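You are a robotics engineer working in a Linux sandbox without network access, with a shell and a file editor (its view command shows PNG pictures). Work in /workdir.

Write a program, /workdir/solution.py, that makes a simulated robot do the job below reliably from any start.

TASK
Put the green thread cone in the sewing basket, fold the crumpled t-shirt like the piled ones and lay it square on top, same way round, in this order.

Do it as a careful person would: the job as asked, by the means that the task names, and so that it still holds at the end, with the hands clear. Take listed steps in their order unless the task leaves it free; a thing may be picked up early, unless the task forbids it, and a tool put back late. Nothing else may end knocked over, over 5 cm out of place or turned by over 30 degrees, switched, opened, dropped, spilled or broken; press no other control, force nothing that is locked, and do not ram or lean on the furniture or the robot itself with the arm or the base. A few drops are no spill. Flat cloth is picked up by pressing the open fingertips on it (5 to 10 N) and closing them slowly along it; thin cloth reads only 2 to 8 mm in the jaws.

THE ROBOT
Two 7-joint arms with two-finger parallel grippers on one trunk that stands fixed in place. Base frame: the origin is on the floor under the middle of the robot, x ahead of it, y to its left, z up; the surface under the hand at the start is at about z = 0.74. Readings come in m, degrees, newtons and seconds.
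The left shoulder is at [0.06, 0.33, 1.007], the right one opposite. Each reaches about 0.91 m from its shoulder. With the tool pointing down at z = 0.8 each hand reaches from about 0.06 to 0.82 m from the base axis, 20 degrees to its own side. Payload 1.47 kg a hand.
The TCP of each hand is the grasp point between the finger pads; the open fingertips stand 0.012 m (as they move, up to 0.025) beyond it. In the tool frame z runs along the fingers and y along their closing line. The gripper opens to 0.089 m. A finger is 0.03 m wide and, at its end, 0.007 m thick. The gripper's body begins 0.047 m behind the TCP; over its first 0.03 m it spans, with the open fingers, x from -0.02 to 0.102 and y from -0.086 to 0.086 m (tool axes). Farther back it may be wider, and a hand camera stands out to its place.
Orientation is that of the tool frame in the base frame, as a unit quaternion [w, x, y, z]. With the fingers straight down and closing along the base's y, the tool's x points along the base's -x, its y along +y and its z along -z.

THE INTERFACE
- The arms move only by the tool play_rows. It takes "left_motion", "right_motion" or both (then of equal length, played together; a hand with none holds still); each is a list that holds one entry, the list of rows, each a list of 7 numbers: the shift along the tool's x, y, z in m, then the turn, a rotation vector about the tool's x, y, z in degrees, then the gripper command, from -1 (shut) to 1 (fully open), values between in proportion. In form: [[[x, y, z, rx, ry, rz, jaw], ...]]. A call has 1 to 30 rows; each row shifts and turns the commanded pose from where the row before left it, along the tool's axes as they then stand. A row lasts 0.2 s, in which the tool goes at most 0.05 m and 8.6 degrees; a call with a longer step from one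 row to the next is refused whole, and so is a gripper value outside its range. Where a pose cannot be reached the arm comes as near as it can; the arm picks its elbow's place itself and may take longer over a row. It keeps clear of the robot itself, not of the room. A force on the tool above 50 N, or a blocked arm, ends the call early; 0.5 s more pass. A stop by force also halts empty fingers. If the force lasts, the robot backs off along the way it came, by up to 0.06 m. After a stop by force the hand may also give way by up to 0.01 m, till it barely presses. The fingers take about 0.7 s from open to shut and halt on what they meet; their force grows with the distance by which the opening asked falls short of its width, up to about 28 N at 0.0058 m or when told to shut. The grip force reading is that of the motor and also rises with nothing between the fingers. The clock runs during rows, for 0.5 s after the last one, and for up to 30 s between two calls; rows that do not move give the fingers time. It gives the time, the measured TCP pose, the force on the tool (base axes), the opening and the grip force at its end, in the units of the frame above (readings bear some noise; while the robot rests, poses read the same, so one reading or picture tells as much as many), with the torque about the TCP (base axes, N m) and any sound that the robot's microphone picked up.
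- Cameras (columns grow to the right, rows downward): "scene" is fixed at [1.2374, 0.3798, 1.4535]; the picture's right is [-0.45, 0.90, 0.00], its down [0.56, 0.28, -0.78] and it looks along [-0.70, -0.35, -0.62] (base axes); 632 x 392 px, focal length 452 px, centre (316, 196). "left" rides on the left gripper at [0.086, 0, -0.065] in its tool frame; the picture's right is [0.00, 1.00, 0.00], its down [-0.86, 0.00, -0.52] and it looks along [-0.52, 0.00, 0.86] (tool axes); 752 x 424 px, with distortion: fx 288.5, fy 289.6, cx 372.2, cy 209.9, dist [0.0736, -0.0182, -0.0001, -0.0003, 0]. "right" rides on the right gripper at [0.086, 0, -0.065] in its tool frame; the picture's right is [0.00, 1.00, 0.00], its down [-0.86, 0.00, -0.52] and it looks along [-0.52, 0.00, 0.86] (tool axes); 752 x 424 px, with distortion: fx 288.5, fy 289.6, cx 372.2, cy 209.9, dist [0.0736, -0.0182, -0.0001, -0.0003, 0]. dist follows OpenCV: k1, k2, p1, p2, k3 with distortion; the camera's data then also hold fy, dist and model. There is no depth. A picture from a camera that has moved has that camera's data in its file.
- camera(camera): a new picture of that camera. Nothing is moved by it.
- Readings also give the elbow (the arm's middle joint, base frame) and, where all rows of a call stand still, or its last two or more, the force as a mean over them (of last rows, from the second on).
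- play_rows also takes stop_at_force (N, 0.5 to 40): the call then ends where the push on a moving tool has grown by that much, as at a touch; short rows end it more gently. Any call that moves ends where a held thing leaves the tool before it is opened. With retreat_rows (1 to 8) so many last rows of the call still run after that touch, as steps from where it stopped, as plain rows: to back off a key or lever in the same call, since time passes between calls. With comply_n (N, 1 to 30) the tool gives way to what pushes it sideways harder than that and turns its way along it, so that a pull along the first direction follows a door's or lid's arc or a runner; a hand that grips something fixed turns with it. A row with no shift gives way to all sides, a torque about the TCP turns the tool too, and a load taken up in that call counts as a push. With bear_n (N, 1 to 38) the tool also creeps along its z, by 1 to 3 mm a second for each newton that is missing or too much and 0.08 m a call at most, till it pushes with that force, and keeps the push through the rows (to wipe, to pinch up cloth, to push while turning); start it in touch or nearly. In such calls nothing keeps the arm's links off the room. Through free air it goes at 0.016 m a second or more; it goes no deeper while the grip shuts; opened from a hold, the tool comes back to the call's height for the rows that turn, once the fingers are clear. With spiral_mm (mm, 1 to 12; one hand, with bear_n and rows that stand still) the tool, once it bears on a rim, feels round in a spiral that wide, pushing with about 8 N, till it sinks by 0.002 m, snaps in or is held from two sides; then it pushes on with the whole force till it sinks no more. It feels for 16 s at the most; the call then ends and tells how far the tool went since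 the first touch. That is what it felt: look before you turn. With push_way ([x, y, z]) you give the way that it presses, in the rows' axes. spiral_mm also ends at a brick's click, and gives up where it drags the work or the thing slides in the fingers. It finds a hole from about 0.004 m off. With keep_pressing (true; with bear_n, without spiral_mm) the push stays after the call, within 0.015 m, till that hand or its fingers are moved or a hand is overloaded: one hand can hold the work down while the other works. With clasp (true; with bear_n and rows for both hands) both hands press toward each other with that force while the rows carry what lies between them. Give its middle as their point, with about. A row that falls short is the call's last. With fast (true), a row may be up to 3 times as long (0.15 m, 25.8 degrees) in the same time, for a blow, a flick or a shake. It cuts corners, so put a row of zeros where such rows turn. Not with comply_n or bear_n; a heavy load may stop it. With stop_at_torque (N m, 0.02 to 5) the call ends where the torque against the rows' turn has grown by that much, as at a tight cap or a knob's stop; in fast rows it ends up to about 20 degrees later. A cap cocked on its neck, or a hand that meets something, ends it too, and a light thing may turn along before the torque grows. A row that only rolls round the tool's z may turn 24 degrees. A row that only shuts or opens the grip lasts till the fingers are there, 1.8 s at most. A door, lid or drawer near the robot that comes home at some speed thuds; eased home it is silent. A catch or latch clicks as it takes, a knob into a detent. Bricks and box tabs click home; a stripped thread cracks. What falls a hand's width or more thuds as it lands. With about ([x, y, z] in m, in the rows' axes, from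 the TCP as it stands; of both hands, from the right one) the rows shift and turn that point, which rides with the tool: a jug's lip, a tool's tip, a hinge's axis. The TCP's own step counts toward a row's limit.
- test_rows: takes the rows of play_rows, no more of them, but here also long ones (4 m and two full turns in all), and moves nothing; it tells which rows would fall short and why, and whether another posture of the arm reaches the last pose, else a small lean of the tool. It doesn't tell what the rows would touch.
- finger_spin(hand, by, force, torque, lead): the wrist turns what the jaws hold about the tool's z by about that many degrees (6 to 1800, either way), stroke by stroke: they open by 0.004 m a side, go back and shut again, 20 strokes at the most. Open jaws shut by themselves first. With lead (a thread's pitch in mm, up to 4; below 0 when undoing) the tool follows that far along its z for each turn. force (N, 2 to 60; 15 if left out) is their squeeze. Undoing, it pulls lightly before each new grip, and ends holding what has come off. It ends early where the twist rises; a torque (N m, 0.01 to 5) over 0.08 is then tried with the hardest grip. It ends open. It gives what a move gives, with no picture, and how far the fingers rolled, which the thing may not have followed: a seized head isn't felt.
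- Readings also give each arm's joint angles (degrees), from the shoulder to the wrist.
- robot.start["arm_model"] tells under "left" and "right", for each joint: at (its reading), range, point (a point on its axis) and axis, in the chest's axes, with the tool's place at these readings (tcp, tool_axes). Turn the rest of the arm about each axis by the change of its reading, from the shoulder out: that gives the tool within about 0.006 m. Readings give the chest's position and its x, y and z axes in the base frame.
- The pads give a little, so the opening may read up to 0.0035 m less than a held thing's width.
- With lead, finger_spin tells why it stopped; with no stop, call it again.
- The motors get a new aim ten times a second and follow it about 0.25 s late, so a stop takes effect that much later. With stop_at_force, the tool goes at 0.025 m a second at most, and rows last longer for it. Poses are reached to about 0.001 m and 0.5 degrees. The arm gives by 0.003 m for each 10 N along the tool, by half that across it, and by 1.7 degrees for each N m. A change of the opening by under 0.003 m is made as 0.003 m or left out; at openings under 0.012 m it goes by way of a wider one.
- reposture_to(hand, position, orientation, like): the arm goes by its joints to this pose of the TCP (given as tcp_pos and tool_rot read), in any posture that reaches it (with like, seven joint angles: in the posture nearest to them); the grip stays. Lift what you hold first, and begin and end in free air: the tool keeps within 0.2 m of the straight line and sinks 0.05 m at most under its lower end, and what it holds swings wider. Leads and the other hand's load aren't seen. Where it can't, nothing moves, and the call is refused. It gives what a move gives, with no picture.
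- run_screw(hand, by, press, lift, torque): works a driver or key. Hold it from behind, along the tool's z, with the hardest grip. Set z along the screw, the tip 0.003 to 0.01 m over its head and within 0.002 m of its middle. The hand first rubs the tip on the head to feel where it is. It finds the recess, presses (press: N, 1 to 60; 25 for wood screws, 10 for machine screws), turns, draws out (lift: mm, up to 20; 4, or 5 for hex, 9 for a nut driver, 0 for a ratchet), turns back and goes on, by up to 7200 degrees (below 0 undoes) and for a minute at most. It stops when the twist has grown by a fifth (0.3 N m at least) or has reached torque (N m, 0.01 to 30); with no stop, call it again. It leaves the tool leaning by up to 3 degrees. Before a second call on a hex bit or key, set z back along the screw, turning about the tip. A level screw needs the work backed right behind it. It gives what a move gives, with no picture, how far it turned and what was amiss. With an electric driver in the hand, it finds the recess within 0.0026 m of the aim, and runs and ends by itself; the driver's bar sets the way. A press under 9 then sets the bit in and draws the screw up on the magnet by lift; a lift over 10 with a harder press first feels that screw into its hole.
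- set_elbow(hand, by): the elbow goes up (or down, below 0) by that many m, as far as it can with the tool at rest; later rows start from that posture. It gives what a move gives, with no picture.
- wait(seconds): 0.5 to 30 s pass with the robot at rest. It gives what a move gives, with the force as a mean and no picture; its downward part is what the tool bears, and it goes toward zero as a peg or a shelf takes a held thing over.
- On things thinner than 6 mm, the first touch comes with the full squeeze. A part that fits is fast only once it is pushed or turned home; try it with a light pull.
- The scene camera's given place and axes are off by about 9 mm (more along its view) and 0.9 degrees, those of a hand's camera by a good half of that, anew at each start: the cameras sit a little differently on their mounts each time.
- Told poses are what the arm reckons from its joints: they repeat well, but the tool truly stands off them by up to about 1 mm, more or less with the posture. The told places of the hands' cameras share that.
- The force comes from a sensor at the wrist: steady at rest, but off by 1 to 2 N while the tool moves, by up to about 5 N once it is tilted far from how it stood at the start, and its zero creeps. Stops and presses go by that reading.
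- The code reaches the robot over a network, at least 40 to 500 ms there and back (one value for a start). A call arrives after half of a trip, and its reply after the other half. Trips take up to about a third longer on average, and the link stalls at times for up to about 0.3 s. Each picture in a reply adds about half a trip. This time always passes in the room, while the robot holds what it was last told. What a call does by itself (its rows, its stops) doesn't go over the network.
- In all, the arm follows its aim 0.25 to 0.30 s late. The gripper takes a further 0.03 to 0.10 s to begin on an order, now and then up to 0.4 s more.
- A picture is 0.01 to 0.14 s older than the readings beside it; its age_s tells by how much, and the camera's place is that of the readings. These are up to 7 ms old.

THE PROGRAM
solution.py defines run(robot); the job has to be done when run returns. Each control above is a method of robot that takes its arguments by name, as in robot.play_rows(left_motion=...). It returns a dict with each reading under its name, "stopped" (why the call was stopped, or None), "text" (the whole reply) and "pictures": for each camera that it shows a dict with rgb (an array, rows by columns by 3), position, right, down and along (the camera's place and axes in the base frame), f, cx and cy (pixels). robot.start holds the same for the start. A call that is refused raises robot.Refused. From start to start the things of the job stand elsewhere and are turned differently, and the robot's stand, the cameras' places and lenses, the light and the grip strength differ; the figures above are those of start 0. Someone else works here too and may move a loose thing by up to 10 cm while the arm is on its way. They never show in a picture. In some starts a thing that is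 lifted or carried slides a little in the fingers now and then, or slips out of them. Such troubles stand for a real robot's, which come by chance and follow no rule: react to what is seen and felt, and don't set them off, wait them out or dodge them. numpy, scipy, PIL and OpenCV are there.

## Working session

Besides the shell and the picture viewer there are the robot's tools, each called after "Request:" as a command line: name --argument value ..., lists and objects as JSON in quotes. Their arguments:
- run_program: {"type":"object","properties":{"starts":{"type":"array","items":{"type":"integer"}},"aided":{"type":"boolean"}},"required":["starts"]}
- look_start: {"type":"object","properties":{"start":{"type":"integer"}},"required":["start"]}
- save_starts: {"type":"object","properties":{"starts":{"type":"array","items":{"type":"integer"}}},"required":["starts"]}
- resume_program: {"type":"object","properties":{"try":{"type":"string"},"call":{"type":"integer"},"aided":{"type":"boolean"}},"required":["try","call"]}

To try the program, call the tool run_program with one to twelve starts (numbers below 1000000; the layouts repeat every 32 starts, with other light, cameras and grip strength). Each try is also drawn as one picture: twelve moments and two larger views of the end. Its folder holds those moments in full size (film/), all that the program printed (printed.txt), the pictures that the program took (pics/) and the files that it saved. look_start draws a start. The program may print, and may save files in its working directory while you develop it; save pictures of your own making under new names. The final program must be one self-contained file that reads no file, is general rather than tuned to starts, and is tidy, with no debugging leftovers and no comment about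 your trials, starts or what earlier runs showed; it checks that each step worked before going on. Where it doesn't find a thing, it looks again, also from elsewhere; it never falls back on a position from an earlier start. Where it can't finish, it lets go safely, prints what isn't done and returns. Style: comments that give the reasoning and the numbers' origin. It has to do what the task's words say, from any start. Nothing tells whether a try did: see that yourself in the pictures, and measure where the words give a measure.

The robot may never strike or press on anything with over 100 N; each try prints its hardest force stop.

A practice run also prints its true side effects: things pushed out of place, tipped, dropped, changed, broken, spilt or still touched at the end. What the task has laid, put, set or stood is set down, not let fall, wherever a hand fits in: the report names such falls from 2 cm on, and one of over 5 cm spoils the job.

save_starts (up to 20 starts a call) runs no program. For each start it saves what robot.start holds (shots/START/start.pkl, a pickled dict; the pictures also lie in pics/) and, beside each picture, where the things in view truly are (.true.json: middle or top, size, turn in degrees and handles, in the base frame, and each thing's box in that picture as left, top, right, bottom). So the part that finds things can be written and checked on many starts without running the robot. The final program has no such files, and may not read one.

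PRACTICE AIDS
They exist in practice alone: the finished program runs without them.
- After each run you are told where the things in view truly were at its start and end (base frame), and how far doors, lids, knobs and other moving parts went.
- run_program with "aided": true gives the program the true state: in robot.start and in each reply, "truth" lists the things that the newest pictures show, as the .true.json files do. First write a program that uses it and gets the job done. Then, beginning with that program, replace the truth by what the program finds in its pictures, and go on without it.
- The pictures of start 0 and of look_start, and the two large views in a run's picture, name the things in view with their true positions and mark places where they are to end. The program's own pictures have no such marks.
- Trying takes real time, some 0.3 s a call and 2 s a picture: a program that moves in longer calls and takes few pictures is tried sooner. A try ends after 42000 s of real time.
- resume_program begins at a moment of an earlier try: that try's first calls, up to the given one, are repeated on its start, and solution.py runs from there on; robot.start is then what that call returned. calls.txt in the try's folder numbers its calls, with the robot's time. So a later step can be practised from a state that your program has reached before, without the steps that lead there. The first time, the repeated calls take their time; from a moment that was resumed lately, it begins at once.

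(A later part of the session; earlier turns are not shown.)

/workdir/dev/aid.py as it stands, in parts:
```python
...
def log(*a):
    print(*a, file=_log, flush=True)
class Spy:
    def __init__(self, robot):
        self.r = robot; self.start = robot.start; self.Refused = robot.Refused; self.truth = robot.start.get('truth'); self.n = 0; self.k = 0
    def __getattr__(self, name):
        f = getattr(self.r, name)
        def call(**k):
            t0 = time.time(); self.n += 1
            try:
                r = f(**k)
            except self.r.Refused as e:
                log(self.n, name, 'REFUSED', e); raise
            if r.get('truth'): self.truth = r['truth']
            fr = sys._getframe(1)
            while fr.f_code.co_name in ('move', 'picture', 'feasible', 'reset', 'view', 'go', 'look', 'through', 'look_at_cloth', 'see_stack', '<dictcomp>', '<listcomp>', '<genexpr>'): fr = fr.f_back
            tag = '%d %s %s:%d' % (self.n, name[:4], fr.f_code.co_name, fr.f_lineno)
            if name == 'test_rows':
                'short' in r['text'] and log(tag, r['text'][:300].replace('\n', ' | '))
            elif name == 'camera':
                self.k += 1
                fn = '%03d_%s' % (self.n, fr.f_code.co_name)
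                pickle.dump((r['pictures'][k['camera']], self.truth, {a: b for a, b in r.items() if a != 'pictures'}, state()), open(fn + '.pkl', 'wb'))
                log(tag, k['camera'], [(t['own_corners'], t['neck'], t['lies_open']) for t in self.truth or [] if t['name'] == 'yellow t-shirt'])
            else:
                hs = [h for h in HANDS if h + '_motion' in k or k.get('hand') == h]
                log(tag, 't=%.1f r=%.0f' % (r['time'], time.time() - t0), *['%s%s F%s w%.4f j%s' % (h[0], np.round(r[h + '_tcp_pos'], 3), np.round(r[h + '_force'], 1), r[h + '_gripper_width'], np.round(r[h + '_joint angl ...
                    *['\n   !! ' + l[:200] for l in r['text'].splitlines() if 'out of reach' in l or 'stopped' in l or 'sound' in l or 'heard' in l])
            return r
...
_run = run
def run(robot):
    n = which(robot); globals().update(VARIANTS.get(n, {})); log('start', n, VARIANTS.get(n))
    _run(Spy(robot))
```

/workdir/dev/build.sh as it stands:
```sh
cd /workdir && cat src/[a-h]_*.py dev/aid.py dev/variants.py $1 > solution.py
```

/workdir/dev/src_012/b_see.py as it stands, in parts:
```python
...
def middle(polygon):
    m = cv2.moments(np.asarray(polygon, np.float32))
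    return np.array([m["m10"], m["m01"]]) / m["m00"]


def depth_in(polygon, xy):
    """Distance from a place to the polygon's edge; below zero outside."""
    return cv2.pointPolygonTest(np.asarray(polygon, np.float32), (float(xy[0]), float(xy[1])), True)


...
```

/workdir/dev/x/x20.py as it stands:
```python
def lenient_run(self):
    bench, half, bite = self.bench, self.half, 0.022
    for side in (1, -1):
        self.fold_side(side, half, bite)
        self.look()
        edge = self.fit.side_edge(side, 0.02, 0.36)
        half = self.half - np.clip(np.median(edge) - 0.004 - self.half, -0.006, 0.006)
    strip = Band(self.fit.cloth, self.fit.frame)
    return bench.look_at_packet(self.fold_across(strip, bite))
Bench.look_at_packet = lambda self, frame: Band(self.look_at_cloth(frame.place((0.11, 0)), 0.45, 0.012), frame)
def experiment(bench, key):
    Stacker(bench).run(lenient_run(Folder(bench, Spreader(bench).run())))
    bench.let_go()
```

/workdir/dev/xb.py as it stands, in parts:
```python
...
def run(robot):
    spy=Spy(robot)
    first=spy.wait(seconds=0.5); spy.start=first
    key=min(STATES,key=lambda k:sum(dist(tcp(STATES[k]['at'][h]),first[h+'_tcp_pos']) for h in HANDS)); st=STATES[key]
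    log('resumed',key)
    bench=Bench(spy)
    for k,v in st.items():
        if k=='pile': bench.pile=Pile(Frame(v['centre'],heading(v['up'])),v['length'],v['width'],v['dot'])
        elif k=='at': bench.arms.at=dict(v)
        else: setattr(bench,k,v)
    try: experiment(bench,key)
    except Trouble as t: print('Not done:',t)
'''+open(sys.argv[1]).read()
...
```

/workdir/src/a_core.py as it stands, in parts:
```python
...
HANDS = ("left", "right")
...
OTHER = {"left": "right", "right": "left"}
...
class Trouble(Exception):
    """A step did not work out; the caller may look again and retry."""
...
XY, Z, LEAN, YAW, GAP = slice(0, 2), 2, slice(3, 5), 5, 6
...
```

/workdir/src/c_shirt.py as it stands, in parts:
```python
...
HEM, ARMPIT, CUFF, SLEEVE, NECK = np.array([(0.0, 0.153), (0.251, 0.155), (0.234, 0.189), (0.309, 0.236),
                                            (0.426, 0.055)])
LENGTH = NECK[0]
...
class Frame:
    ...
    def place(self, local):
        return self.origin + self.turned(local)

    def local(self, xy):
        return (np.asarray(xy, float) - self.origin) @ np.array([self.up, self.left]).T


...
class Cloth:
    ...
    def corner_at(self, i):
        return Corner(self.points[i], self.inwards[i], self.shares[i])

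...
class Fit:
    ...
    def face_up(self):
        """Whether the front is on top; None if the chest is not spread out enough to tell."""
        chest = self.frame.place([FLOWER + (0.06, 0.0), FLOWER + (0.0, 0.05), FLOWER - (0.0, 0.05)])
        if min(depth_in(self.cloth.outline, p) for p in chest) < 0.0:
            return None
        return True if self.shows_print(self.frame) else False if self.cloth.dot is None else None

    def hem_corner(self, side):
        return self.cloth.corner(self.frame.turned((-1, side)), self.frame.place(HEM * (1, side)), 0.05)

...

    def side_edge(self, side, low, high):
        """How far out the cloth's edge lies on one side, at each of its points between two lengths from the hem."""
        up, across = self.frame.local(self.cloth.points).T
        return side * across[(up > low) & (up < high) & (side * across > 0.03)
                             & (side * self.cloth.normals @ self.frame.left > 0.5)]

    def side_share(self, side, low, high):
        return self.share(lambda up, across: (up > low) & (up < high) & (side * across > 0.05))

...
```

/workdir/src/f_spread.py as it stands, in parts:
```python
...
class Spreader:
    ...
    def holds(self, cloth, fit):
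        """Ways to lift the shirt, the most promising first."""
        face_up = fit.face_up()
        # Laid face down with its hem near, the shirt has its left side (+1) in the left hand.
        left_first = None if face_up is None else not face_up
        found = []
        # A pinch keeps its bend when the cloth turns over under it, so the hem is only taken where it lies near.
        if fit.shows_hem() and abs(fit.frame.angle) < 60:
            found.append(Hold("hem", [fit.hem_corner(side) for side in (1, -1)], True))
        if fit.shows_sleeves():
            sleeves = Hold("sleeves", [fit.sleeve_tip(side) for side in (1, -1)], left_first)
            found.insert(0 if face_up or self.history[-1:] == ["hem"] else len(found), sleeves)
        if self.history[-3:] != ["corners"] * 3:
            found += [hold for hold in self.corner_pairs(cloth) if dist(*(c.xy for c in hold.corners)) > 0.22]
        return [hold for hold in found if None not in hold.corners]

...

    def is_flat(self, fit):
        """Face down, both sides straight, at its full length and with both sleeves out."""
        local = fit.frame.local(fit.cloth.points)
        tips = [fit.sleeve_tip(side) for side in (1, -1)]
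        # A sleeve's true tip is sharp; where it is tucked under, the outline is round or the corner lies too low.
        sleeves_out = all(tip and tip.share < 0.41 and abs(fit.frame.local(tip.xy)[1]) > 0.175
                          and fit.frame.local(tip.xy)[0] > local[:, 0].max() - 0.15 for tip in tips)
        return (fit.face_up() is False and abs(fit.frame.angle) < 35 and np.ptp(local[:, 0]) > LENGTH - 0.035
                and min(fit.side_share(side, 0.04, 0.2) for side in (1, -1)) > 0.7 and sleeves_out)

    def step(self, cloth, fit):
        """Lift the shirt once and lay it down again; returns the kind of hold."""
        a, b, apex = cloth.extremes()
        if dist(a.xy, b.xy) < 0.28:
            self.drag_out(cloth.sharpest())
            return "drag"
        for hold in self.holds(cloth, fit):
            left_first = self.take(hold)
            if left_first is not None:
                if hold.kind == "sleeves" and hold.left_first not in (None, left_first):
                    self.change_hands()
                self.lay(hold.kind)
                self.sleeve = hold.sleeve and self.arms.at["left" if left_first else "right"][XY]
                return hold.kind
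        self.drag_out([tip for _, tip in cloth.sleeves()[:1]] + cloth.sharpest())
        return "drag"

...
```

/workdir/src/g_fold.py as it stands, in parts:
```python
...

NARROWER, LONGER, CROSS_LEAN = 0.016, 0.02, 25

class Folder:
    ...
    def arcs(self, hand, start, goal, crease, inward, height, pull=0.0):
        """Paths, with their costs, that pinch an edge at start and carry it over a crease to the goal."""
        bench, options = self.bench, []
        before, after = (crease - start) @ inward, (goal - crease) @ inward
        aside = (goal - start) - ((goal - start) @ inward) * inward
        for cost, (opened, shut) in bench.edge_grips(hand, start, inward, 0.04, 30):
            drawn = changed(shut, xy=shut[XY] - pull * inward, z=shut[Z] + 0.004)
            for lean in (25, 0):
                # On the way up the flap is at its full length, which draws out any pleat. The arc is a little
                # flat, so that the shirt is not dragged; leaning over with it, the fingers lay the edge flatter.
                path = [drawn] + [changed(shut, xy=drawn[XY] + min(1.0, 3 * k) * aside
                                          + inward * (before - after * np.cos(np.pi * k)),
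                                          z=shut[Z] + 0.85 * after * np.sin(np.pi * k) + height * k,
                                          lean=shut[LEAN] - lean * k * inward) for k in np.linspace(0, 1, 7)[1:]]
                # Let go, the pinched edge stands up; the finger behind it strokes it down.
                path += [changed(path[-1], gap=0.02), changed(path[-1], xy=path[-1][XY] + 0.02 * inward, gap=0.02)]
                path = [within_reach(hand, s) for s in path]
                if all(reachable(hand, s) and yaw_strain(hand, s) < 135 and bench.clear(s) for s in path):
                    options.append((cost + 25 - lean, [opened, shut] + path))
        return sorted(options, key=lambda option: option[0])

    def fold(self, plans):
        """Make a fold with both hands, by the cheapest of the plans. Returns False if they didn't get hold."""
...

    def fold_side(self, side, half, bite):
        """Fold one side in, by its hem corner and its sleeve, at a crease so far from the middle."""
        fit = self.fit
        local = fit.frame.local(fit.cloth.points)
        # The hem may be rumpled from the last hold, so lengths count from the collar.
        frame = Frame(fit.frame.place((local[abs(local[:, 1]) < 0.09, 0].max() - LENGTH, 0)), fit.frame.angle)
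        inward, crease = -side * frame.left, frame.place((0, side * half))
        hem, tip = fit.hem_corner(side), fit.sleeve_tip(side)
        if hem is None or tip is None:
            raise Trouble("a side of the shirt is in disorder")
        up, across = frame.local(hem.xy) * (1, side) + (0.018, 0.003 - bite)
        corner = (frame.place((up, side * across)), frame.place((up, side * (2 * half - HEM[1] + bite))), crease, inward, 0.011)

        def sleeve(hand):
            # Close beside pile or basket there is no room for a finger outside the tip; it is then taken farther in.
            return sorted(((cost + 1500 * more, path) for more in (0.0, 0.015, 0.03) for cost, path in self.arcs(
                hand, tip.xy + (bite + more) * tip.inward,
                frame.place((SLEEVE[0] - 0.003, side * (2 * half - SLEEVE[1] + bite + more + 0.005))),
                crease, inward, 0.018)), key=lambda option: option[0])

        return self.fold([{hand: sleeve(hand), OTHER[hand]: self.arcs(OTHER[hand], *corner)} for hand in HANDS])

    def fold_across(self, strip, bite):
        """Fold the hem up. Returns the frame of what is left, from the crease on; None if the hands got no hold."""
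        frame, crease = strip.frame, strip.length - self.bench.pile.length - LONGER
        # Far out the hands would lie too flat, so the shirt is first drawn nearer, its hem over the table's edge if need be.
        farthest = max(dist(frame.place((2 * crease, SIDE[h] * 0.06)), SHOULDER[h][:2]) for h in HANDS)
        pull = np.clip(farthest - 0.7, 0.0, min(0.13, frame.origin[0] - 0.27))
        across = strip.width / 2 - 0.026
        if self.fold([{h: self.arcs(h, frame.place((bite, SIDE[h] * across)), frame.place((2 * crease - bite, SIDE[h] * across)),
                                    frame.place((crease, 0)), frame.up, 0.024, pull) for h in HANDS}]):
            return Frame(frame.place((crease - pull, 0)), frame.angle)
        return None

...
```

View /workdir/dev/v.png

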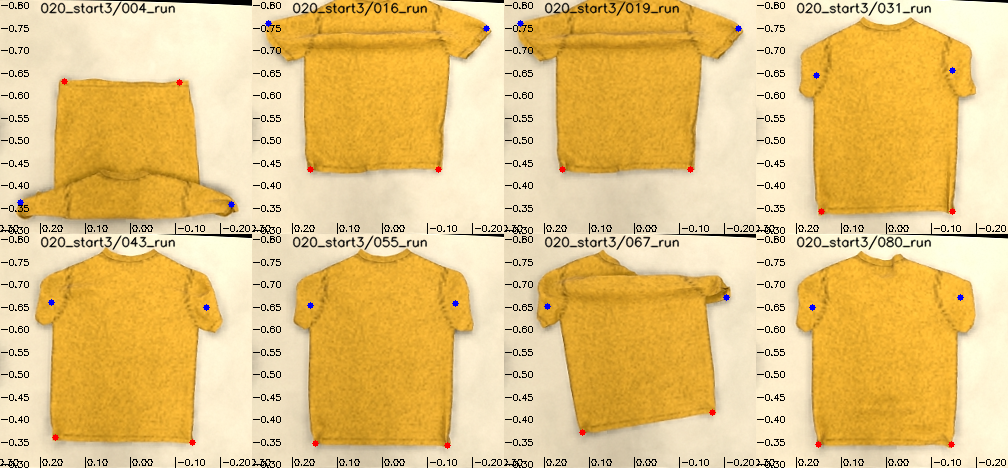

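```bash
cd /workdir; python3 - <<'E'
p='src/f_spread.py'; s=open(p).read()
a=s.index('    def is_flat(self, fit):'); b=s.index('    def step(self, cloth, fit):')
s=s[:a]+'''    def is_flat(self, fit):
        """Face down, at its full length, with straight sides and both shoulders out.

        The sleeves may be tucked under: with the sides folded in, they then lie folded back, as is usual."""
        length = np.ptp(fit.cloth.points @ fit.frame.up)
        shoulders = fit.frame.place([(0.35, side * 0.13) for side in (1, -1)])
        return (fit.face_up() is False and abs(fit.frame.angle) < 35 and abs(length - LENGTH) < 0.025
                and min(fit.side_share(side, 0.04, 0.2) for side in (1, -1)) > 0.7
                and min(depth_in(fit.cloth.outline, p) for p in shoulders) > 0.0)

'''+s[b:]
s=s.replace('''found.insert(0 if face_up or self.history[-1:] == ["hem"] else len(found), sleeves)''','''found.insert(0 if face_up or self.history[-2:] == ["hem"] * 2 else len(found), sleeves)''')
open(p,'w').write(s)

p='src/c_shirt.py'; s=open(p).read()
s=s.replace('''    def side_edge(self''','''    def outermost(self, side):
        """The tip of a sleeve, or of what shows of it if it is tucked in."""
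        up, across = self.frame.local(self.cloth.points).T
        merit = np.where((up > 0.29) & (up < 0.345), side * across + 0.35 * up, -np.inf)
        return self.cloth.corner_at(np.argmax(merit))

    def side_edge(self''')
open(p,'w').write(s)

p='src/g_fold.py'; s=open(p).read()
a=s.index('    def fold_side(self'); b=s.index('    def fold_across(self')
s=s[:a]+'''    def fold_side(self, side, half, bite):
        """Fold one side in, by its hem corner and its sleeve, at a crease so far from the middle."""
        frame, hem, tip = self.fit.frame, self.fit.hem_corner(side), self.fit.outermost(side)
        if hem is None:
            raise Trouble("a side of the shirt is in disorder")
        inward, crease = -side * frame.left, frame.place((0, side * half))

        def over(hand, start, height):
            goal = start + (2 * (crease - start) @ inward - ROLL) * inward
            return self.arcs(hand, start, goal, crease, inward, height)

        def sleeve(hand):
            # Close beside pile or basket there is no room for a finger outside the tip; it is then taken farther in.
            return sorted(((cost + 1500 * more, path) for more in (0.0, 0.015, 0.03)
                           for cost, path in over(hand, tip.xy + (bite + more) * tip.inward, 0.018)),
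                          key=lambda option: option[0])

        corner = frame.place((frame.local(hem.xy)[0] + 0.018, side * (HEM[1] - bite)))
        return self.fold([{hand: sleeve(hand), OTHER[hand]: over(OTHER[hand], corner, 0.011)} for hand in HANDS])

'''+s[b:]
s=s.replace('NARROWER, LONGER, CROSS_LEAN = 0.016, 0.02, 25','NARROWER, LONGER, ROLL, STROKE = 0.016, 0.02, 0.006, 0.02')
s=s.replace('path[-1][XY] + 0.02 * inward, gap=0.02','path[-1][XY] + STROKE * inward, gap=0.02')
open(p,'w').write(s)
E
sed -n 168,176p runs/020_start3/calls.txt | cut -c1-150; sed -n 198,208p runs/020_start3/calls.txt | cut -c1-150; sed -n 22,40p runs/020_start3/log.txt | cut -c1-250; python3 dev/crop.py 2>&1 | tail -1; cat dev/crop.py
```

```text
168 296.2 s play_rows
169 298.2 s play_rows
170 298.4 s test_rows
171 301.6 s play_rows
172 301.8 s camera
173 303.0 s wait
174 303.2 s test_rows
175 304.5 s play_rows
176 304.7 s camera
198 348.1 s play_rows
199 353.5 s play_rows
200 355.6 s play_rows
201 355.8 s test_rows
202 359.5 s play_rows
203 359.7 s camera
204 360.4 s test_rows
205 364.9 s play_rows
206 367.2 s play_rows
207 368.5 s play_rows
208 370.1 s play_rows
   PAIR [50, 51] (8, [([0.0, 0.0, 180.0], [0.0, 0.0, 180.0]), ([0.0, 0.0, 180.0], [0.0, 0.0, 180.0])])
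21 play pinch:886 t=336.2 r=2 l[0.441 0.15  0.787] F[ 0.1 -0.2  0. ] w0.0452 j[ -1  11  26 139  -9  32  32] r[ 0.443 -0.115  0.786] F[-0.2 -0.8  0.6] w0.0445 j[ 31  12  -2 135   1  32  28]
22 play press:878 t=337.7 r=4 l[0.44  0.151 0.767] F[-0.1  0.   0.1] w0.0452 j[  0  14  24 139 -12  29  35] r[ 0.442 -0.115  0.767] F[ 0.1 -0.7  1.7] w0.0445 j[ 31  15  -2 136   1  29  28]
23 play pinch:893 t=339.6 r=17 l[0.44  0.15  0.768] F[ 0.3 -1.3  1.6] w0.0032 j[  0  14  24 139 -12  28  34] r[ 0.442 -0.115  0.768] F[-0.1  0.8  2.9] w0.0035 j[ 31  15  -2 136   1  29  28]
   TAKE hem True [array([0.438, 0.164]), array([ 0.44 , -0.128])]
24 play lift:1322 t=342.0 r=19 l[0.44  0.14  0.895] F[ 0.   0.1 -0.2] w0.0032 j[ -1  -4  28 133   2  50  25] r[ 0.442 -0.105  0.895] F[ 0.1 -0.6  0.2] w0.0035 j[ 31   0  -1 129   0  50  30]
25 play lay:1342 t=346.4 r=38 l[0.789 0.131 1.21 ] F[-0.1  0.  -0.5] w0.0032 j[ -2  31  25  58 -10  48  19] r[ 0.79  -0.13   1.209] F[ 0.5 -1.2 -1.2] w0.0035 j[20 30 -9 58 15 48  8]
26 play lay:1344 t=348.1 r=14 l[0.789 0.145 1.21 ] F[ 0.2 -2.  -0.3] w0.0032 j[-4 30 26 60 -9 47 17] r[ 0.79  -0.142  1.208] F[ 0.4  1.1 -1. ] w0.0035 j[18 29 -9 59 16 48  6] 
   !! stopped in row 5 (right hand): the force on the tool changed by as much as was asked; the commanded pose now lies on the row's line, as far along as the tool got
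27 play lay:1349 t=353.5 r=46 l[0.346 0.136 0.78 ] F[ 0.1 -0.7  0. ] w0.0032 j[ -8  -5  41 165 -26   6  59] r[ 0.345 -0.131  0.782] F[ 0.5  0.1 -0.1] w0.0035 j[ 27  -4   3 163 -39   8  68]
28 play release:910 t=355.6 r=10 l[0.333 0.138 0.889] F[ 0.1  0.2 -0.2] w0.0305 j[ 19 -30  21 161   6  36  34] r[ 0.333 -0.133  0.89 ] F[-0.3 -0.8  0.3] w0.0305 j[ 42 -28  -3 160 -14  37  49]
30 play go_alone:773 t=359.5 r=3 l[0.419 0.381 1.066] F[-0.1  0.1 -0.1] w0.0887 j[ -1 -23  -6 123  -3  80  20] r[ 0.434 -0.032  1.282] F[ 0.3 -1.   0.2] w0.0887 j[ 41  -8   4  81 -13  86  44]
31 came run:1402 right [([[0.342, -0.147, 0.753], [0.342, 0.146, 0.753], [0.645, 0.157, 0.741], [0.656, -0.146, 0.741]], [0.761, -0.001, 0.742], 0.91)]
   FIT score 1.02 hem 1 sleeves 1 area 0.136 angle 1 face_up False [0.344 0.003]
   PAIR [134, 128] (9, [([0.0, -0.0, 159.0], [0.0, 0.0, 159.0]), ([0.0, 0.0, 205.0], [0.0, 0.0, 205.0])])
33 play pinch:886 t=364.9 r=12 l[0.685 0.18  0.787] F[-0.1  0.1 -0.1] w0.0405 j[11 46  4 80 -4 54 -6] r[ 0.697 -0.172  0.788] F[ 0.  -0.8  0.1] w0.0405 j[ 20  48  -9  76   8  56 -15]
34 play press:878 t=367.2 r=20 l[0.686 0.18  0.769] F[-0.5  0.4  3.5] w0.0405 j[11 48  4 80 -4 52 -6] r[ 0.697 -0.171  0.768] F[-0.3 -0.7  2.9] w0.0405 j[ 20  50  -9  76   8  54 -15]
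35 play pinch:893 t=368.5 r=19 l[0.686 0.178 0.77 ] F[ 0.  -1.4  5. ] w0.0047 j[11 47  4 81 -4 52 -5] r[ 0.697 -0.17   0.769] F[0.2 1.2 4.1] w0.0040 j[ 20  50  -8  76   8  54 -15]
   TAKE sleeves True [array([0.69, 0.19]), array([ 0.703, -0.185])]
IndexError: list index out of range
# usage: crop.py cols scale x0 y0 x1 y1 files
import sys,pickle,cv2,numpy as np
cols=int(sys.argv[1]); sc=float(sys.argv[2]); x0,y0,x1,y1=map(int,sys.argv[3:7]); ims=[]
for f in sys.argv[7:]:
    m=cv2.resize(np.ascontiguousarray(pickle.load(open(f,'rb'))[0]['rgb'][y0:y1,x0:x1,::-1]),None,fx=sc,fy=sc,interpolation=cv2.INTER_CUBIC)
    cv2.putText(m,f.replace('runs/','')[:-4],(2,12),0,0.42,(0,0,0),1,cv2.LINE_AA); ims.append(m)
while len(ims)%cols: ims.append(ims[0]*0)
cv2.imwrite('dev/v.png',np.vstack([np.hstack(ims[i:i+cols]) for i in range(0,len(ims),cols)]))
```

```bash
cd /workdir; python3 - <<'E'
p='src/g_fold.py'; s=open(p).read()
a=s.index('        def over(hand'); b=s.index('    def fold_across(self')
s=s[:a]+'''        def over(hand, start, height, gathered=0.0):
            goal = start + (2 * (crease - start) @ inward + gathered - ROLL) * inward
            return self.arcs(hand, start, goal, crease, inward, height)

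        def sleeve(hand):
            # Close beside pile or basket there is no room for a finger outside the tip; it is then taken farther in.
            return sorted(((cost + 1500 * more, path) for more in (0.0, 0.015, 0.03)
                           for cost, path in over(hand, tip.xy + (bite + more) * tip.inward, 0.018)),
                          key=lambda option: option[0])

        # The last pinch has left the hem's corner gathered; in the fold it comes out to its full width again.
        up, across = frame.local(hem.xy) * (1, side)
        corner = (frame.place((up + 0.018, side * (across - bite))), 0.011, HEM[1] - across)
        return self.fold([{hand: sleeve(hand), OTHER[hand]: over(OTHER[hand], *corner)} for hand in HANDS])

'''+s[b:]
open(p,'w').write(s)
p='dev/aid.py'; s=open(p).read()
s=s.replace("""            if r.get('truth'): self.truth = r['truth']
""","""            if r.get('truth'): self.truth = r['truth']
            if r.get('time', 0) > LIMIT[0]: log('TIME LIMIT'); raise Enough()
""")
s=s.replace("class Spy:","LIMIT = [780]\nclass Enough(BaseException): pass\nclass Spy:")
s=s.replace("    _run(Spy(robot))","    try: _run(Spy(robot))\n    except Enough: print('time limit')")
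open(p,'w').write(s)
p='dev/xb.py'; s=open(p).read()
s=s.replace("    except Trouble as t: print('Not done:',t)","    except (Trouble,Enough) as t: print('Not done:',t)")
open(p,'w').write(s)
E
echo 'LIMIT[0] = 560' >> dev/x/x20.py
sh dev/build.sh; python3 dev/mock.py 3 line,sleeves,flatup,inline,sleeves,flat,half,strip,packet,none | tail -3 | cut -c1-200; python3 dev/xb.py dev/x/x20.py 012_start3:172
```

```text
3 edge 0.29 y0 0.01 ([0.34, -0.0], 0.0) none time 327 calls 208 []
```

Request:
resume_program --try "012_start3" --call 172 --aided true

```text
start 3: the program ran to its end; ended at 521 s after 102 calls; force stops 0; side effects: tee pile was pushed out of place; picture: runs/021_start3/film.png
truly, at the start (base frame, m): green thread cone middle [0.373, -0.266, 0.783], turned 61.0 degrees; tee basket top [0.499, 0.402, 0.744], turned -120.0 degrees; yellow t-shirt middle [0.598, -0.012, 0.764], its own corners (two of the hem, then the upper outer ends) [[0.586, 0.017, 0.741], [0.577, -0.007, 0.741], [0.628, -0.057, 0.741], [0.515, -0.007, 0.747]], the middle of its top edge [0.658, -0.003, 0.75], 23% lying open; sewing basket middle [0.499, 0.402, 0.765], turned -120.0 degrees
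truly, at the end (base frame, m): green thread cone middle [0.496, 0.407, 0.787], turned 136.0 degrees; tee basket top [0.5, 0.402, 0.744], turned -120.0 degrees; yellow t-shirt middle [0.614, -0.229, 0.796], its own corners (two of the hem, then the upper outer ends) [[0.639, -0.134, 0.774], [0.677, -0.265, 0.786], [0.668, -0.266, 0.787], [0.693, -0.141, 0.782]], the middle of its top edge [0.731, -0.209, 0.782], 31% lying open; sewing basket middle [0.5, 0.402, 0.765], turned -120.0 degrees; folded yellow t-shirt middle [0.621, -0.243, 0.771], turned -73.0 degrees; folded yellow t-shirt middle [0.633, -0.24, 0.75], turned -76.0 degrees
Not done: the shirt does not lie square on the pile
```

```bash
cd /workdir; sed -n '30,$p' runs/021_start3/log.txt | cut -c1-240; ls runs/021_start3/*.pkl; C=shirt H=125 W=125 python3 dev/mp.py 3 1.35 $(ls runs/021_start3/*.pkl | tail -n +3)
```

```text
   !! stopped in row 5 (right hand): the force on the tool changed by as much as was asked; the commanded pose now lies on the row's line, as far along as the tool got
27 play lay:1355 t=352.1 r=51 l[0.348 0.129 0.779] F[ 0.2 -0.6 -0.1] w0.0035 j[ -1  -3  39 165  12   4  27] r[ 0.347 -0.13   0.78 ] F[ 0.   0.  -0.2] w0.0035 j[ 29  -3   5 165  -3   4  37]
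28 play release:916 t=354.2 r=11 l[0.337 0.136 0.888] F[ 0.   0.1 -0.1] w0.0295 j[  7 -32  31 160  25  38  17] r[ 0.337 -0.136  0.889] F[-0.4 -0.9  0.4] w0.0305 j[ 34 -28   2 161   1  35  35]
30 play go_alone:779 t=357.3 r=2 l[0.419 0.38  1.064] F[-0.1  0.2 -0.1] w0.0887 j[-16 -23   7 124   3  79  15] r[ 0.433 -0.033  1.279] F[ 0.3 -0.9 -0.3] w0.0887 j[ 28  -8  15  82 -11  85  42]
31 came run:1408 right [([[0.348, -0.144, 0.753], [0.345, 0.143, 0.755], [0.649, 0.16, 0.741], [0.65, -0.162, 0.741]], [0.767, 0.002, 0.742], 0.9)]
   FIT score 1.00 hem 1 sleeves 1 area 0.136 angle -0 face_up False [0.349 0.005]
   PAIR [193, 101] (11, [([0.0, -0.0, 180.0], [14.0, 17.0, 180.0]), ([0.0, -0.0, 180.0], [0.0, 25.0, 180.0])])
   PAIR [32, 76] (73, [([10.0, -0.0, 180.0], [10.0, 25.0, 180.0]), ([26.0, 15.0, 210.0], [26.0, 40.0, 210.0])])
33 play pinch:892 t=365.6 r=8 l[0.687 0.192 0.787] F[-0.1  0.   0. ] w0.0395 j[  1  46  16  81 -15  54  21] r[0.364 0.141 0.786] F[-0.2 -0.7  0.9] w0.0395 j[ 42  32  17 106 -13  44  66]
34 play press:884 t=367.2 r=10 l[0.688 0.191 0.769] F[-0.7  0.3  3.2] w0.0395 j[  1  48  16  81 -15  52  21] r[0.364 0.142 0.767] F[-0.4 -1.   3.5] w0.0395 j[ 42  34  16 106 -14  42  67]
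35 play pinch:899 t=368.9 r=15 l[0.688 0.174 0.77 ] F[-0.2  1.1  4.7] w0.0040 j[  3  49  16  80 -15  53  22] r[0.364 0.125 0.768] F[ 0.1 -0.2  3.3] w0.0040 j[ 41  32  16 110 -13  40  66]
36 play fold:1462 t=373.0 r=42 l[0.681 0.002 0.782] F[0.3 0.  0.9] w0.0040 j[ 32  62   5  54 -30  67  47] r[0.363 0.037 0.775] F[ 0.2 -0.9  1.4] w0.0040 j[  2  22  45 142  24   6  20]
37 play fold:1465 t=375.1 r=14 l[ 0.681 -0.018  0.782] F[-0.1 -0.1  0. ] w0.0200 j[ 34  63   5  53 -30  66  48] r[0.363 0.017 0.774] F[-0.1 -1.   1.2] w0.0200 j[ -4  21  49 144  25   5  17]
38 play release:916 t=377.2 r=8 l[ 0.667 -0.032  0.889] F[-0.2 -0.2  0.3] w0.0300 j[ 35  53   5  54 -29  73  47] r[ 0.363 -0.004  0.879] F[-0.2 -1.   0.8] w0.0300 j[-29 -14  70 142  56  39   0]
40 play go_alone:779 t=381.0 r=2 l[0.418 0.38  1.064] F[-0.1  0.1 -0.2] w0.0885 j[  3 -24  -9 124  -4  79  21] r[ 0.474 -0.016  1.247] F[ 0.2 -1.1 -0.3] w0.0887 j[-62 -22  82  75  15  87  25]
41 repo untwist:289 t=384.7 r=2 r[ 0.474 -0.016  1.248] F[ 0.  -0.9 -0.1] w0.0887 j[ 25   1  18  76 -13  86  42]
42 came lenient_run:1853 right [([[0.348, -0.146, 0.753], [0.345, 0.019, 0.752], [0.667, 0.029, 0.767], [0.65, -0.162, 0.741]], [0.766, 0.003, 0.742], 0.68)]
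   FIT score 0.62 hem 0 sleeves 0 area 0.102 angle -1 face_up False [0.345 0.004]
   EDGE 1 86 [0.08  0.08  0.082 0.083 0.084]
   PAIR [34, 78] (67, [([29.0, -8.0, 164.0], [29.0, -33.0, 164.0]), ([20.0, -0.0, 179.0], [20.0, -25.0, 179.0])])
   PAIR [197, 100] (11, [([0.0, -0.0, 179.0], [-0.0, -25.0, 179.0]), ([0.0, -0.0, 179.0], [14.0, -18.0, 179.0])])
44 play pinch:892 t=394.0 r=4 l[ 0.365 -0.138  0.785] F[-0.1  0.2  0. ] w0.0395 j[ 36  33  23 106 -18  44  69] r[ 0.687 -0.183  0.83 ] F[-0.2 -0.8  0.7] w0.0400 j[ 9 42  6 80 -4 58 16]
45 play pinch:892 t=395.0 r=3 l[ 0.365 -0.138  0.785] F[-0.2  0.2 -0.1] w0.0395 j[ 36  33  23 106 -18  44  69] r[ 0.686 -0.184  0.786] F[ 0.1 -0.9  0.2] w0.0400 j[ 9 46  5 81 -5 54 16]
46 play press:884 t=396.6 r=9 l[ 0.365 -0.139  0.766] F[-0.4  0.2  3.2] w0.0400 j[ 37  35  22 106 -19  42  69] r[ 0.688 -0.183  0.769] F[ 0.  -0.9  4. ] w0.0400 j[ 9 48  5 81 -5 52 16]
47 play pinch:899 t=398.3 r=18 l[ 0.366 -0.122  0.767] F[-0.4 -0.4  4.3] w0.0032 j[ 35  33  22 110 -19  40  68] r[ 0.689 -0.166  0.77 ] F[ 0.  -2.   5.3] w0.0045 j[11 48  5 79 -5 52 18]
48 play fold:1462 t=402.4 r=61 l[ 0.366 -0.04   0.773] F[-0.2  0.1  0. ] w0.0032 j[ -3  25  48 142   7   4  31] r[ 0.684 -0.011  0.782] F[ 0.3 -1.1  1.1] w0.0045 j[ 36  61  -5  57 -20  64  44]
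49 play fold:1465 t=404.3 r=28 l[ 0.366 -0.02   0.774] F[ 0.   0.  -0.3] w0.0205 j[ -9  24  52 144   8   4  29] r[0.682 0.009 0.782] F[-0.1 -1.5  0.8] w0.0195 j[ 37  62  -5  55 -20  63  45]
50 play release:916 t=406.6 r=13 l[0.366 0.001 0.879] F[-0.2  0.1 -0.2] w0.0305 j[-68  14 110 145  13  24  28] r[0.669 0.024 0.888] F[ 0.1 -0.6  0.4] w0.0295 j[ 39  52  -5  56 -20  71  44]
52 play go_alone:779 t=409.9 r=2 l[0.419 0.38  1.065] F[-0.2  0.   0. ] w0.0885 j[-124   38  134  122  -27   87   43] r[ 0.469 -0.017  1.246] F[ 0.2 -0.8 -0.2] w0.0887 j[ 43   0   0  77 -13  85  42]
53 repo untwist:289 t=413.5 r=2 l[0.42  0.381 1.065] F[-0.1  0.2 -0.1] w0.0885 j[ -8 -22   0 123   0  80  17]
54 came lenient_run:1853 right [([[0.348, -0.02, 0.759], [0.345, 0.018, 0.753], [0.671, 0.057, 0.769], [0.663, -0.027, 0.759]], [0.763, 0.026, 0.742], 0.47)]
   FIT score 0.30 hem 0 sleeves 0 area 0.067 angle 5 face_up False [ 0.344 -0.01 ]
   EDGE -1 85 [0.062 0.065 0.075 0.079 0.081]
   BAND [0.343 0.004] 2.7 length 0.434 width 0.159 bulge 0.002
   PAIR [98, 104] (38, [([1.0, -20.0, 273.0], [-11.0, -27.0, 273.0]), ([0.0, -0.0, 93.0], [-3.0, 9.0, 93.0])])
56 play pinch:892 t=419.5 r=8 l[0.345 0.054 0.789] F[-0.1  0.1 -0.1] w0.0395 j[  3   4  41 152  47  16  91] r[ 0.35  -0.049  0.786] F[ 0.3 -0.7  0.4] w0.0400 j[ 36   7   8 143  -2  30 134]
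57 play press:884 t=421.1 r=10 l[0.346 0.054 0.771] F[-0.6  0.6  3.9] w0.0395 j[  3   9  41 152  48  11  89] r[ 0.35  -0.049  0.768] F[-0.4 -1.2  4. ] w0.0400 j[ 36  10   8 143  -4  26 134]
58 play pinch:899 t=422.8 r=22 l[0.363 0.054 0.772] F[-1.6  0.   6.5] w0.0035 j[  4  10  38 149  44  12  91] r[ 0.368 -0.047  0.769] F[-0.5  0.5  5.2] w0.0040 j[ 35  12   7 140  -4  28 132]
59 play fold:1462 t=429.1 r=92 l[0.68  0.07  0.792] F[-0.3  0.   0.2] w0.0035 j[  2  63  24  55   7  72 105] r[ 0.68  -0.038  0.791] F[-0.2 -0.6  1.4] w0.0035 j[ 22  57   1  60  10  65 105]
60 play fold:1465 t=431.2 r=27 l[0.698 0.072 0.792] F[-0.2  0.1 -0.2] w0.0195 j[  2  64  24  54   7  69 103] r[ 0.699 -0.037  0.791] F[ 0.1 -0.8  0.6] w0.0195 j[ 21  60   1  54   9  66 105]
61 play release:916 t=434.1 r=18 l[0.706 0.095 0.896] F[-0.1  0.2 -0.1] w0.0295 j[ -3  54  27  57   8  73 104] r[ 0.7   -0.046  0.9  ] F[ 0.  -0.7  0.5] w0.0295 j[ 21  49   1  57  10  70 105]
63 play go_alone:779 t=438.0 r=2 l[0.42  0.38  1.066] F[-0.1  0.2  0. ] w0.0887 j[-32 -24  20 123   8  80   9] r[0.553 0.016 1.102] F[ 0.2 -1.   0.2] w0.0887 j[ 30  14  11  83 -15  70  44]
64 repo untwist:289 t=439.4 r=1 l[0.421 0.38  1.065] F[-0.1  0.2  0.1] w0.0887 j[ -8 -22   0 123   0  79  17]
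65 came <lambda>:1858 right [([[0.708, -0.002, 0.764], [0.693, 0.037, 0.762], [0.643, 0.052, 0.758], [0.634, -0.032, 0.757]], [0.735, 0.018, 0.742], 0.26)]
   BAND [0.512 0.011] 1.2 length 0.236 width 0.160 bulge 0.001
67 play go_alone:779 t=443.2 r=2 l[0.421 0.38  1.065] F[-0.2  0.1  0.1] w0.0887 j[ -8 -22   0 123   0  79  17] r[ 0.611 -0.394  1.102] F[ 0.3 -0.6 -0.2] w0.0887 j[  4   1 -11 100   3  62  -8]
68 came see_pile:1555 right [([[0.708, -0.002, 0.764], [0.693, 0.037, 0.762], [0.643, 0.052, 0.758], [0.634, -0.032, 0.757]], [0.735, 0.018, 0.742], 0.26)]
   PILE [ 0.67  -0.393] -11.3 0.220 0.184
   PLACES [ 0.67  -0.393] -11 -> [ 0.613 -0.244] 13 [0.46  0.005] awk 0.00
70 play go_alone:779 t=447.6 r=3 l[0.421 0.38  1.065] F[-0.1  0.   0. ] w0.0887 j[ -8 -22   0 123   0  79  17] r[0.621 0.013 0.835] F[ 0.1 -0.7  0.5] w0.0887 j[31 45  0 74  0 61 89]
71 play spin:1678 t=449.3 r=10 r[0.621 0.014 0.792] F[ 0.4 -0.2  0.9] w0.0887 j[32 48  0 76  0 56 89]
72 play spin:1679 t=451.6 r=24 r[0.622 0.014 0.765] F[ 0.3 -1.1  3.2] w0.0887 j[32 51  0 75  0 54 89] 
   !! stopped in row 1 (right hand): the force on the tool changed by as much as was asked; the commanded pose now lies on the row's line, as far along as the tool got
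73 play spin:1683 t=458.3 r=92 r[0.469 0.006 0.764] F[ 0.9 -1.3  3.5] w0.0887 j[  5  35  36 114 -30  41 -61]
74 play spin:1684 t=460.4 r=12 r[0.469 0.005 0.862] F[-0.3 -0.9  0.7] w0.0887 j[  0  24  43 112 -20  52 -68]
76 play go_alone:779 t=467.5 r=5 l[0.421 0.38  1.065] F[-0.2  0.  -0.1] w0.0887 j[ -8 -22   0 123   0  79  17] r[ 0.67  -0.52   0.911] F[ 0.1 -1.   0.4] w0.0767 j[-25  39   4  72  12  72  68]
77 play go_alone:779 t=468.8 r=1 l[0.42  0.38  1.065] F[-0.2  0.1 -0.3] w0.0887 j[ -8 -22   0 123   0  79  17] r[ 0.678 -0.539  0.864] F[-0.1 -1.1  0.9] w0.0740 j[-25  45   2  70  14  69  72]
78 play slide:1600 t=470.1 r=1 r[ 0.678 -0.539  0.824] F[-0.2 -0.8  0.5] w0.0740 j[-25  47   2  72  15  65  71]
79 play slide:1601 t=473.2 r=2 r[ 0.678 -0.539  0.764] F[ 0.1 -1.3  1.1] w0.0740 j[-26  52   4  73  14  58  70]
80 play slide:1603 t=478.1 r=7 r[ 0.674 -0.348  0.764] F[-0.1 -1.   0.7] w0.0740 j[-13  46   9  85  10  55  65]
81 play slide:1605 t=480.0 r=1 r[ 0.68  -0.378  0.883] F[-0.1 -1.2  1. ] w0.0740 j[-15  39   8  76  10  71  66]
   SLID [ 0.613 -0.244] 13 goal [ 0.613 -0.244] 13
83 play go_alone:779 t=483.7 r=3 l[0.421 0.38  1.065] F[-0.2  0.2  0. ] w0.0887 j[ -8 -22   0 123   0  79  17] r[ 0.55  -0.245  1.099] F[ 0.2 -0.7 -0.4] w0.0867 j[ -9 -11  18 112   0  60  10]
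84 repo untwist:289 t=485.3 r=1 r[ 0.554 -0.243  1.102] F[ 0.1 -0.4 -0.1] w0.0867 j[ 19 -10  -7 111  -5  61  14]
85 came see_pile:1555 right [([[0.386, 0.027, 0.759], [0.395, -0.008, 0.758], [0.446, -0.028, 0.755], [0.46, 0.055, 0.758]], [0.357, 0.015, 0.742], 0.26)]
   PILE [ 0.618 -0.24 ] 15.9 0.219 0.182
87 play go_alone:779 t=488.4 r=2 l[0.42  0.38  1.065] F[-0.1  0.   0. ] w0.0887 j[ -8 -22   0 123   0  79  17] r[0.409 0.006 1.1  ] F[ 0.1 -1.1  0. ] w0.0867 j[ 30  -9  18 109 -11  68  51]
88 repo untwist:289 t=489.4 r=1 r[0.409 0.006 1.102] F[ 0.  -1.2 -0.2] w0.0867 j[ 40  -9  10 109 -13  69  52]
89 came <lambda>:1858 right [([[0.386, 0.027, 0.759], [0.395, -0.008, 0.758], [0.446, -0.028, 0.755], [0.46, 0.055, 0.758]], [0.357, 0.015, 0.742], 0.26)]
   BAND [0.578 0.004] 176.1 length 0.235 width 0.162 bulge 0.001
   PAIR [42, 38] (27, [([-1.0, -10.0, 266.0], [-1.0, -10.0, 266.0]), ([-0.0, -0.0, 86.0], [-0.0, -0.0, 86.0])])
91 play pinch:892 t=494.3 r=7 l[0.583 0.057 0.789] F[-0.1  0.1 -0.1] w0.0495 j[ 11  34  16 103   1  40 109] r[ 0.575 -0.053  0.785] F[-0.3 -0.9  1. ] w0.0495 j[ 30  35  -2 100   1  45 121]
92 play press:884 t=495.8 r=15 l[0.583 0.057 0.772] F[-1.2  0.5  6.2] w0.0500 j[ 12  36  15 103   1  38 109] r[ 0.577 -0.052  0.771] F[-0.8 -2.1  7.7] w0.0500 j[ 30  37  -2 100   2  44 121]
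93 play pinch:899 t=498.1 r=37 l[0.563 0.058 0.774] F[ 1.3 -0.6  7.5] w0.0027 j[ 10  33  17 109   0  35 110] r[ 0.556 -0.049  0.773] F[ 1.4 -0.9  9.4] w0.0067 j[ 31  34  -2 105   1  41 122]
94 play lay:1710 t=504.1 r=81 l[ 0.694 -0.152  1.043] F[ 0.1 -0.7 -0.1] w0.0025 j[ 29  44  15  57 -17  44 147] r[ 0.734 -0.267  1.046] F[-0.1 -0.4 -0.2] w0.0060 j[ 4 36 -6 57 16 78 72]
95 play lay:1714 t=508.8 r=66 l[ 0.484 -0.218  0.821] F[ 0.3 -0.7  0.2] w0.0025 j[ 79  47 -23  88 -46  37 176] r[ 0.518 -0.329  0.821] F[ 0.1  0.1 -0.2] w0.0053 j[ -6   5   2 145 115  25 -39]
96 play release:916 t=510.7 r=14 l[ 0.448 -0.221  0.916] F[ 0.1  0.2 -0.3] w0.0305 j[ 83  35 -22  92 -44  46 170] r[ 0.486 -0.347  0.915] F[-0.1 -0.8 -0.1] w0.0300 j[ -8 -17   1 154  84  25  -7]
97 play go_alone:779 t=511.7 r=1 l[ 0.448 -0.22   0.957] F[-0.1  0.1 -0.6] w0.0305 j[ 83  32 -22  90 -43  50 166]
98 repo go_alone:779 t=515.5 r=3 l[0.42  0.381 1.066] F[-0.2  0.1 -0.1] w0.0305 j[ -8 -22   0 123   0  80  17]
100 play go_alone:779 t=519.4 r=2 l[0.421 0.381 1.065] F[-0.1  0.1 -0.2] w0.0887 j[ -8 -22   0 123   0  80  17] r[ 0.56  -0.24   1.102] F[ 0.4 -1.2  0.3] w0.0887 j[-18 -10  27 110   2  61   9]
101 repo untwist:289 t=521.0 r=1 r[ 0.56  -0.24   1.102] F[ 0.1 -0.8  0.2] w0.0887 j[ 19  -8  -6 110  -5  61  14]
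102 came lies_well:1721 right [([[0.639, -0.134, 0.774], [0.677, -0.265, 0.786], [0.668, -0.266, 0.787], [0.693, -0.141, 0.782]], [0.731, -0.209, 0.782], 0.31)]
   WELL False
   TROUBLE the shirt does not lie square on the pile run experiment run
runs/021_start3/004_run.pkl
runs/021_start3/016_run.pkl
runs/021_start3/019_run.pkl
runs/021_start3/031_run.pkl
runs/021_start3/042_lenient_run.pkl
runs/021_start3/054_lenient_run.pkl
runs/021_start3/065_<lambda>.pkl
runs/021_start3/068_see_pile.pkl
runs/021_start3/085_see_pile.pkl
runs/021_start3/089_<lambda>.pkl
runs/021_start3/102_lies_well.pkl
```

View /workdir/dev/v.png

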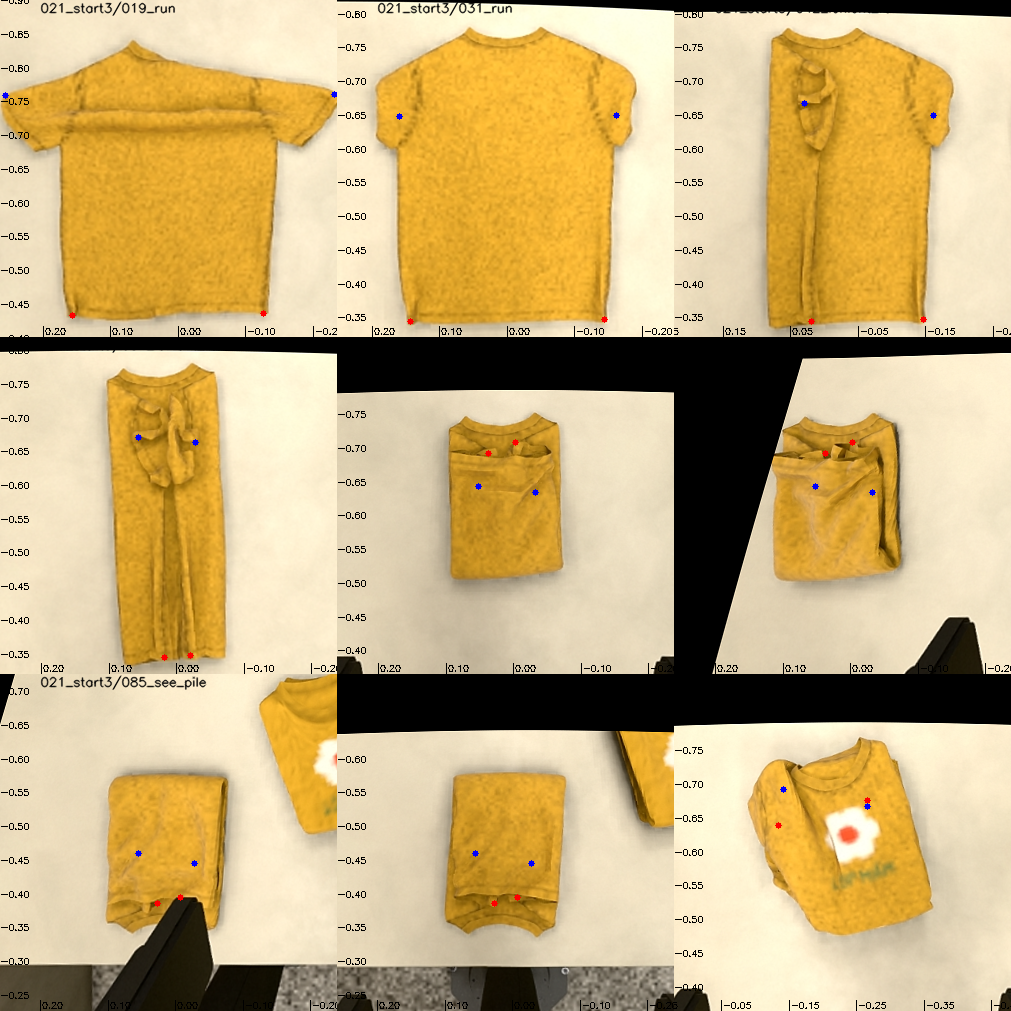

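```bash
cd /workdir; ls dev; python3 - <<'E'
import pickle,numpy as np
np.set_printoptions(precision=3,suppress=True)
st=pickle.load(open('shots/3/start.pkl','rb')); m=st['arm_model']
for h in ('left','right'):
    print(h,{k:v for k,v in m[h].items() if k!='joints'} if isinstance(m[h],dict) else '')
    for j in m[h]['joints']: print(j)
L=pickle.load(open('dev/layouts.pkl','rb'))
for n in range(32): print(n,{k:np.round(v,2).tolist() for k,v in L[n].items()})
E
```

```text
aid.py
all.sh
build.sh
c1.py
crop.py
dbg.py
ds.pkl
ds.py
e1.py
e2.py
e3.py
e4.py
e5.py
e6.py
e7.py
f1.py
f2.py
f3.py
h1.py
k1.py
lay.py
layouts.pkl
lib.py
list.txt
m0.png
m1.png
m1.py
m2.png
m2.py
m3.png
mock.py
mont.py
mp.py
o1.py
seq.py
show.py
src_011
src_012
stack.py
t1.py
t2.py
t3.py
t4.py
t5.py
t6.py
truth.pkl
truth.py
v.png
v1.png
v2.png
v3.png
variants.py
x
xb.py
xmock.py
left {'at': [39.31, -15.45, -14.4, 122.41, -3.96, 72.64, -153.48], 'range': [[-175.0, 175.0], [-116.0, 118.0], [-175.0, 175.0], [-3.0, 181.0], [-175.0, 175.0], [-95.0, 178.0], [-175.0, 175.0]], 'point': [[0.06, 0.33, 0.0], [0.06, 0.33, 0.0], [-0.0004, 0.3795, 0.2824], [0.0458, 0.3585, 0.296], [0.3611, 0.2066, 0.2674], [0.3611, 0.2066, 0.2674], [0.429, 0.1726, 0.1704]], 'axis': [[0.0, 0.0, -1.0], [0.6336, 0.7737, 0.0], [0.2061, -0.1688, -0.9639], [0.4282, 0.9013, -0.0663], [-0.8533, 0.4274, 0.2987], [0.4477, 0.8942, -0.0004], [0.0005, 0.0002, 1.0]], 'slides': [False, False, False, False, False, False, False], 'tcp': [0.429, 0.1725, 0.0206], 'tool_axes': [[-1.0, 0.0013, 0.0005], [0.0013, 1.0, -0.0002], [-0.0005, -0.0002, -1.0]]}Traceback (most recent call last):
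  File "<stdin>", line 6, in <module>
KeyError: 'joints'
```

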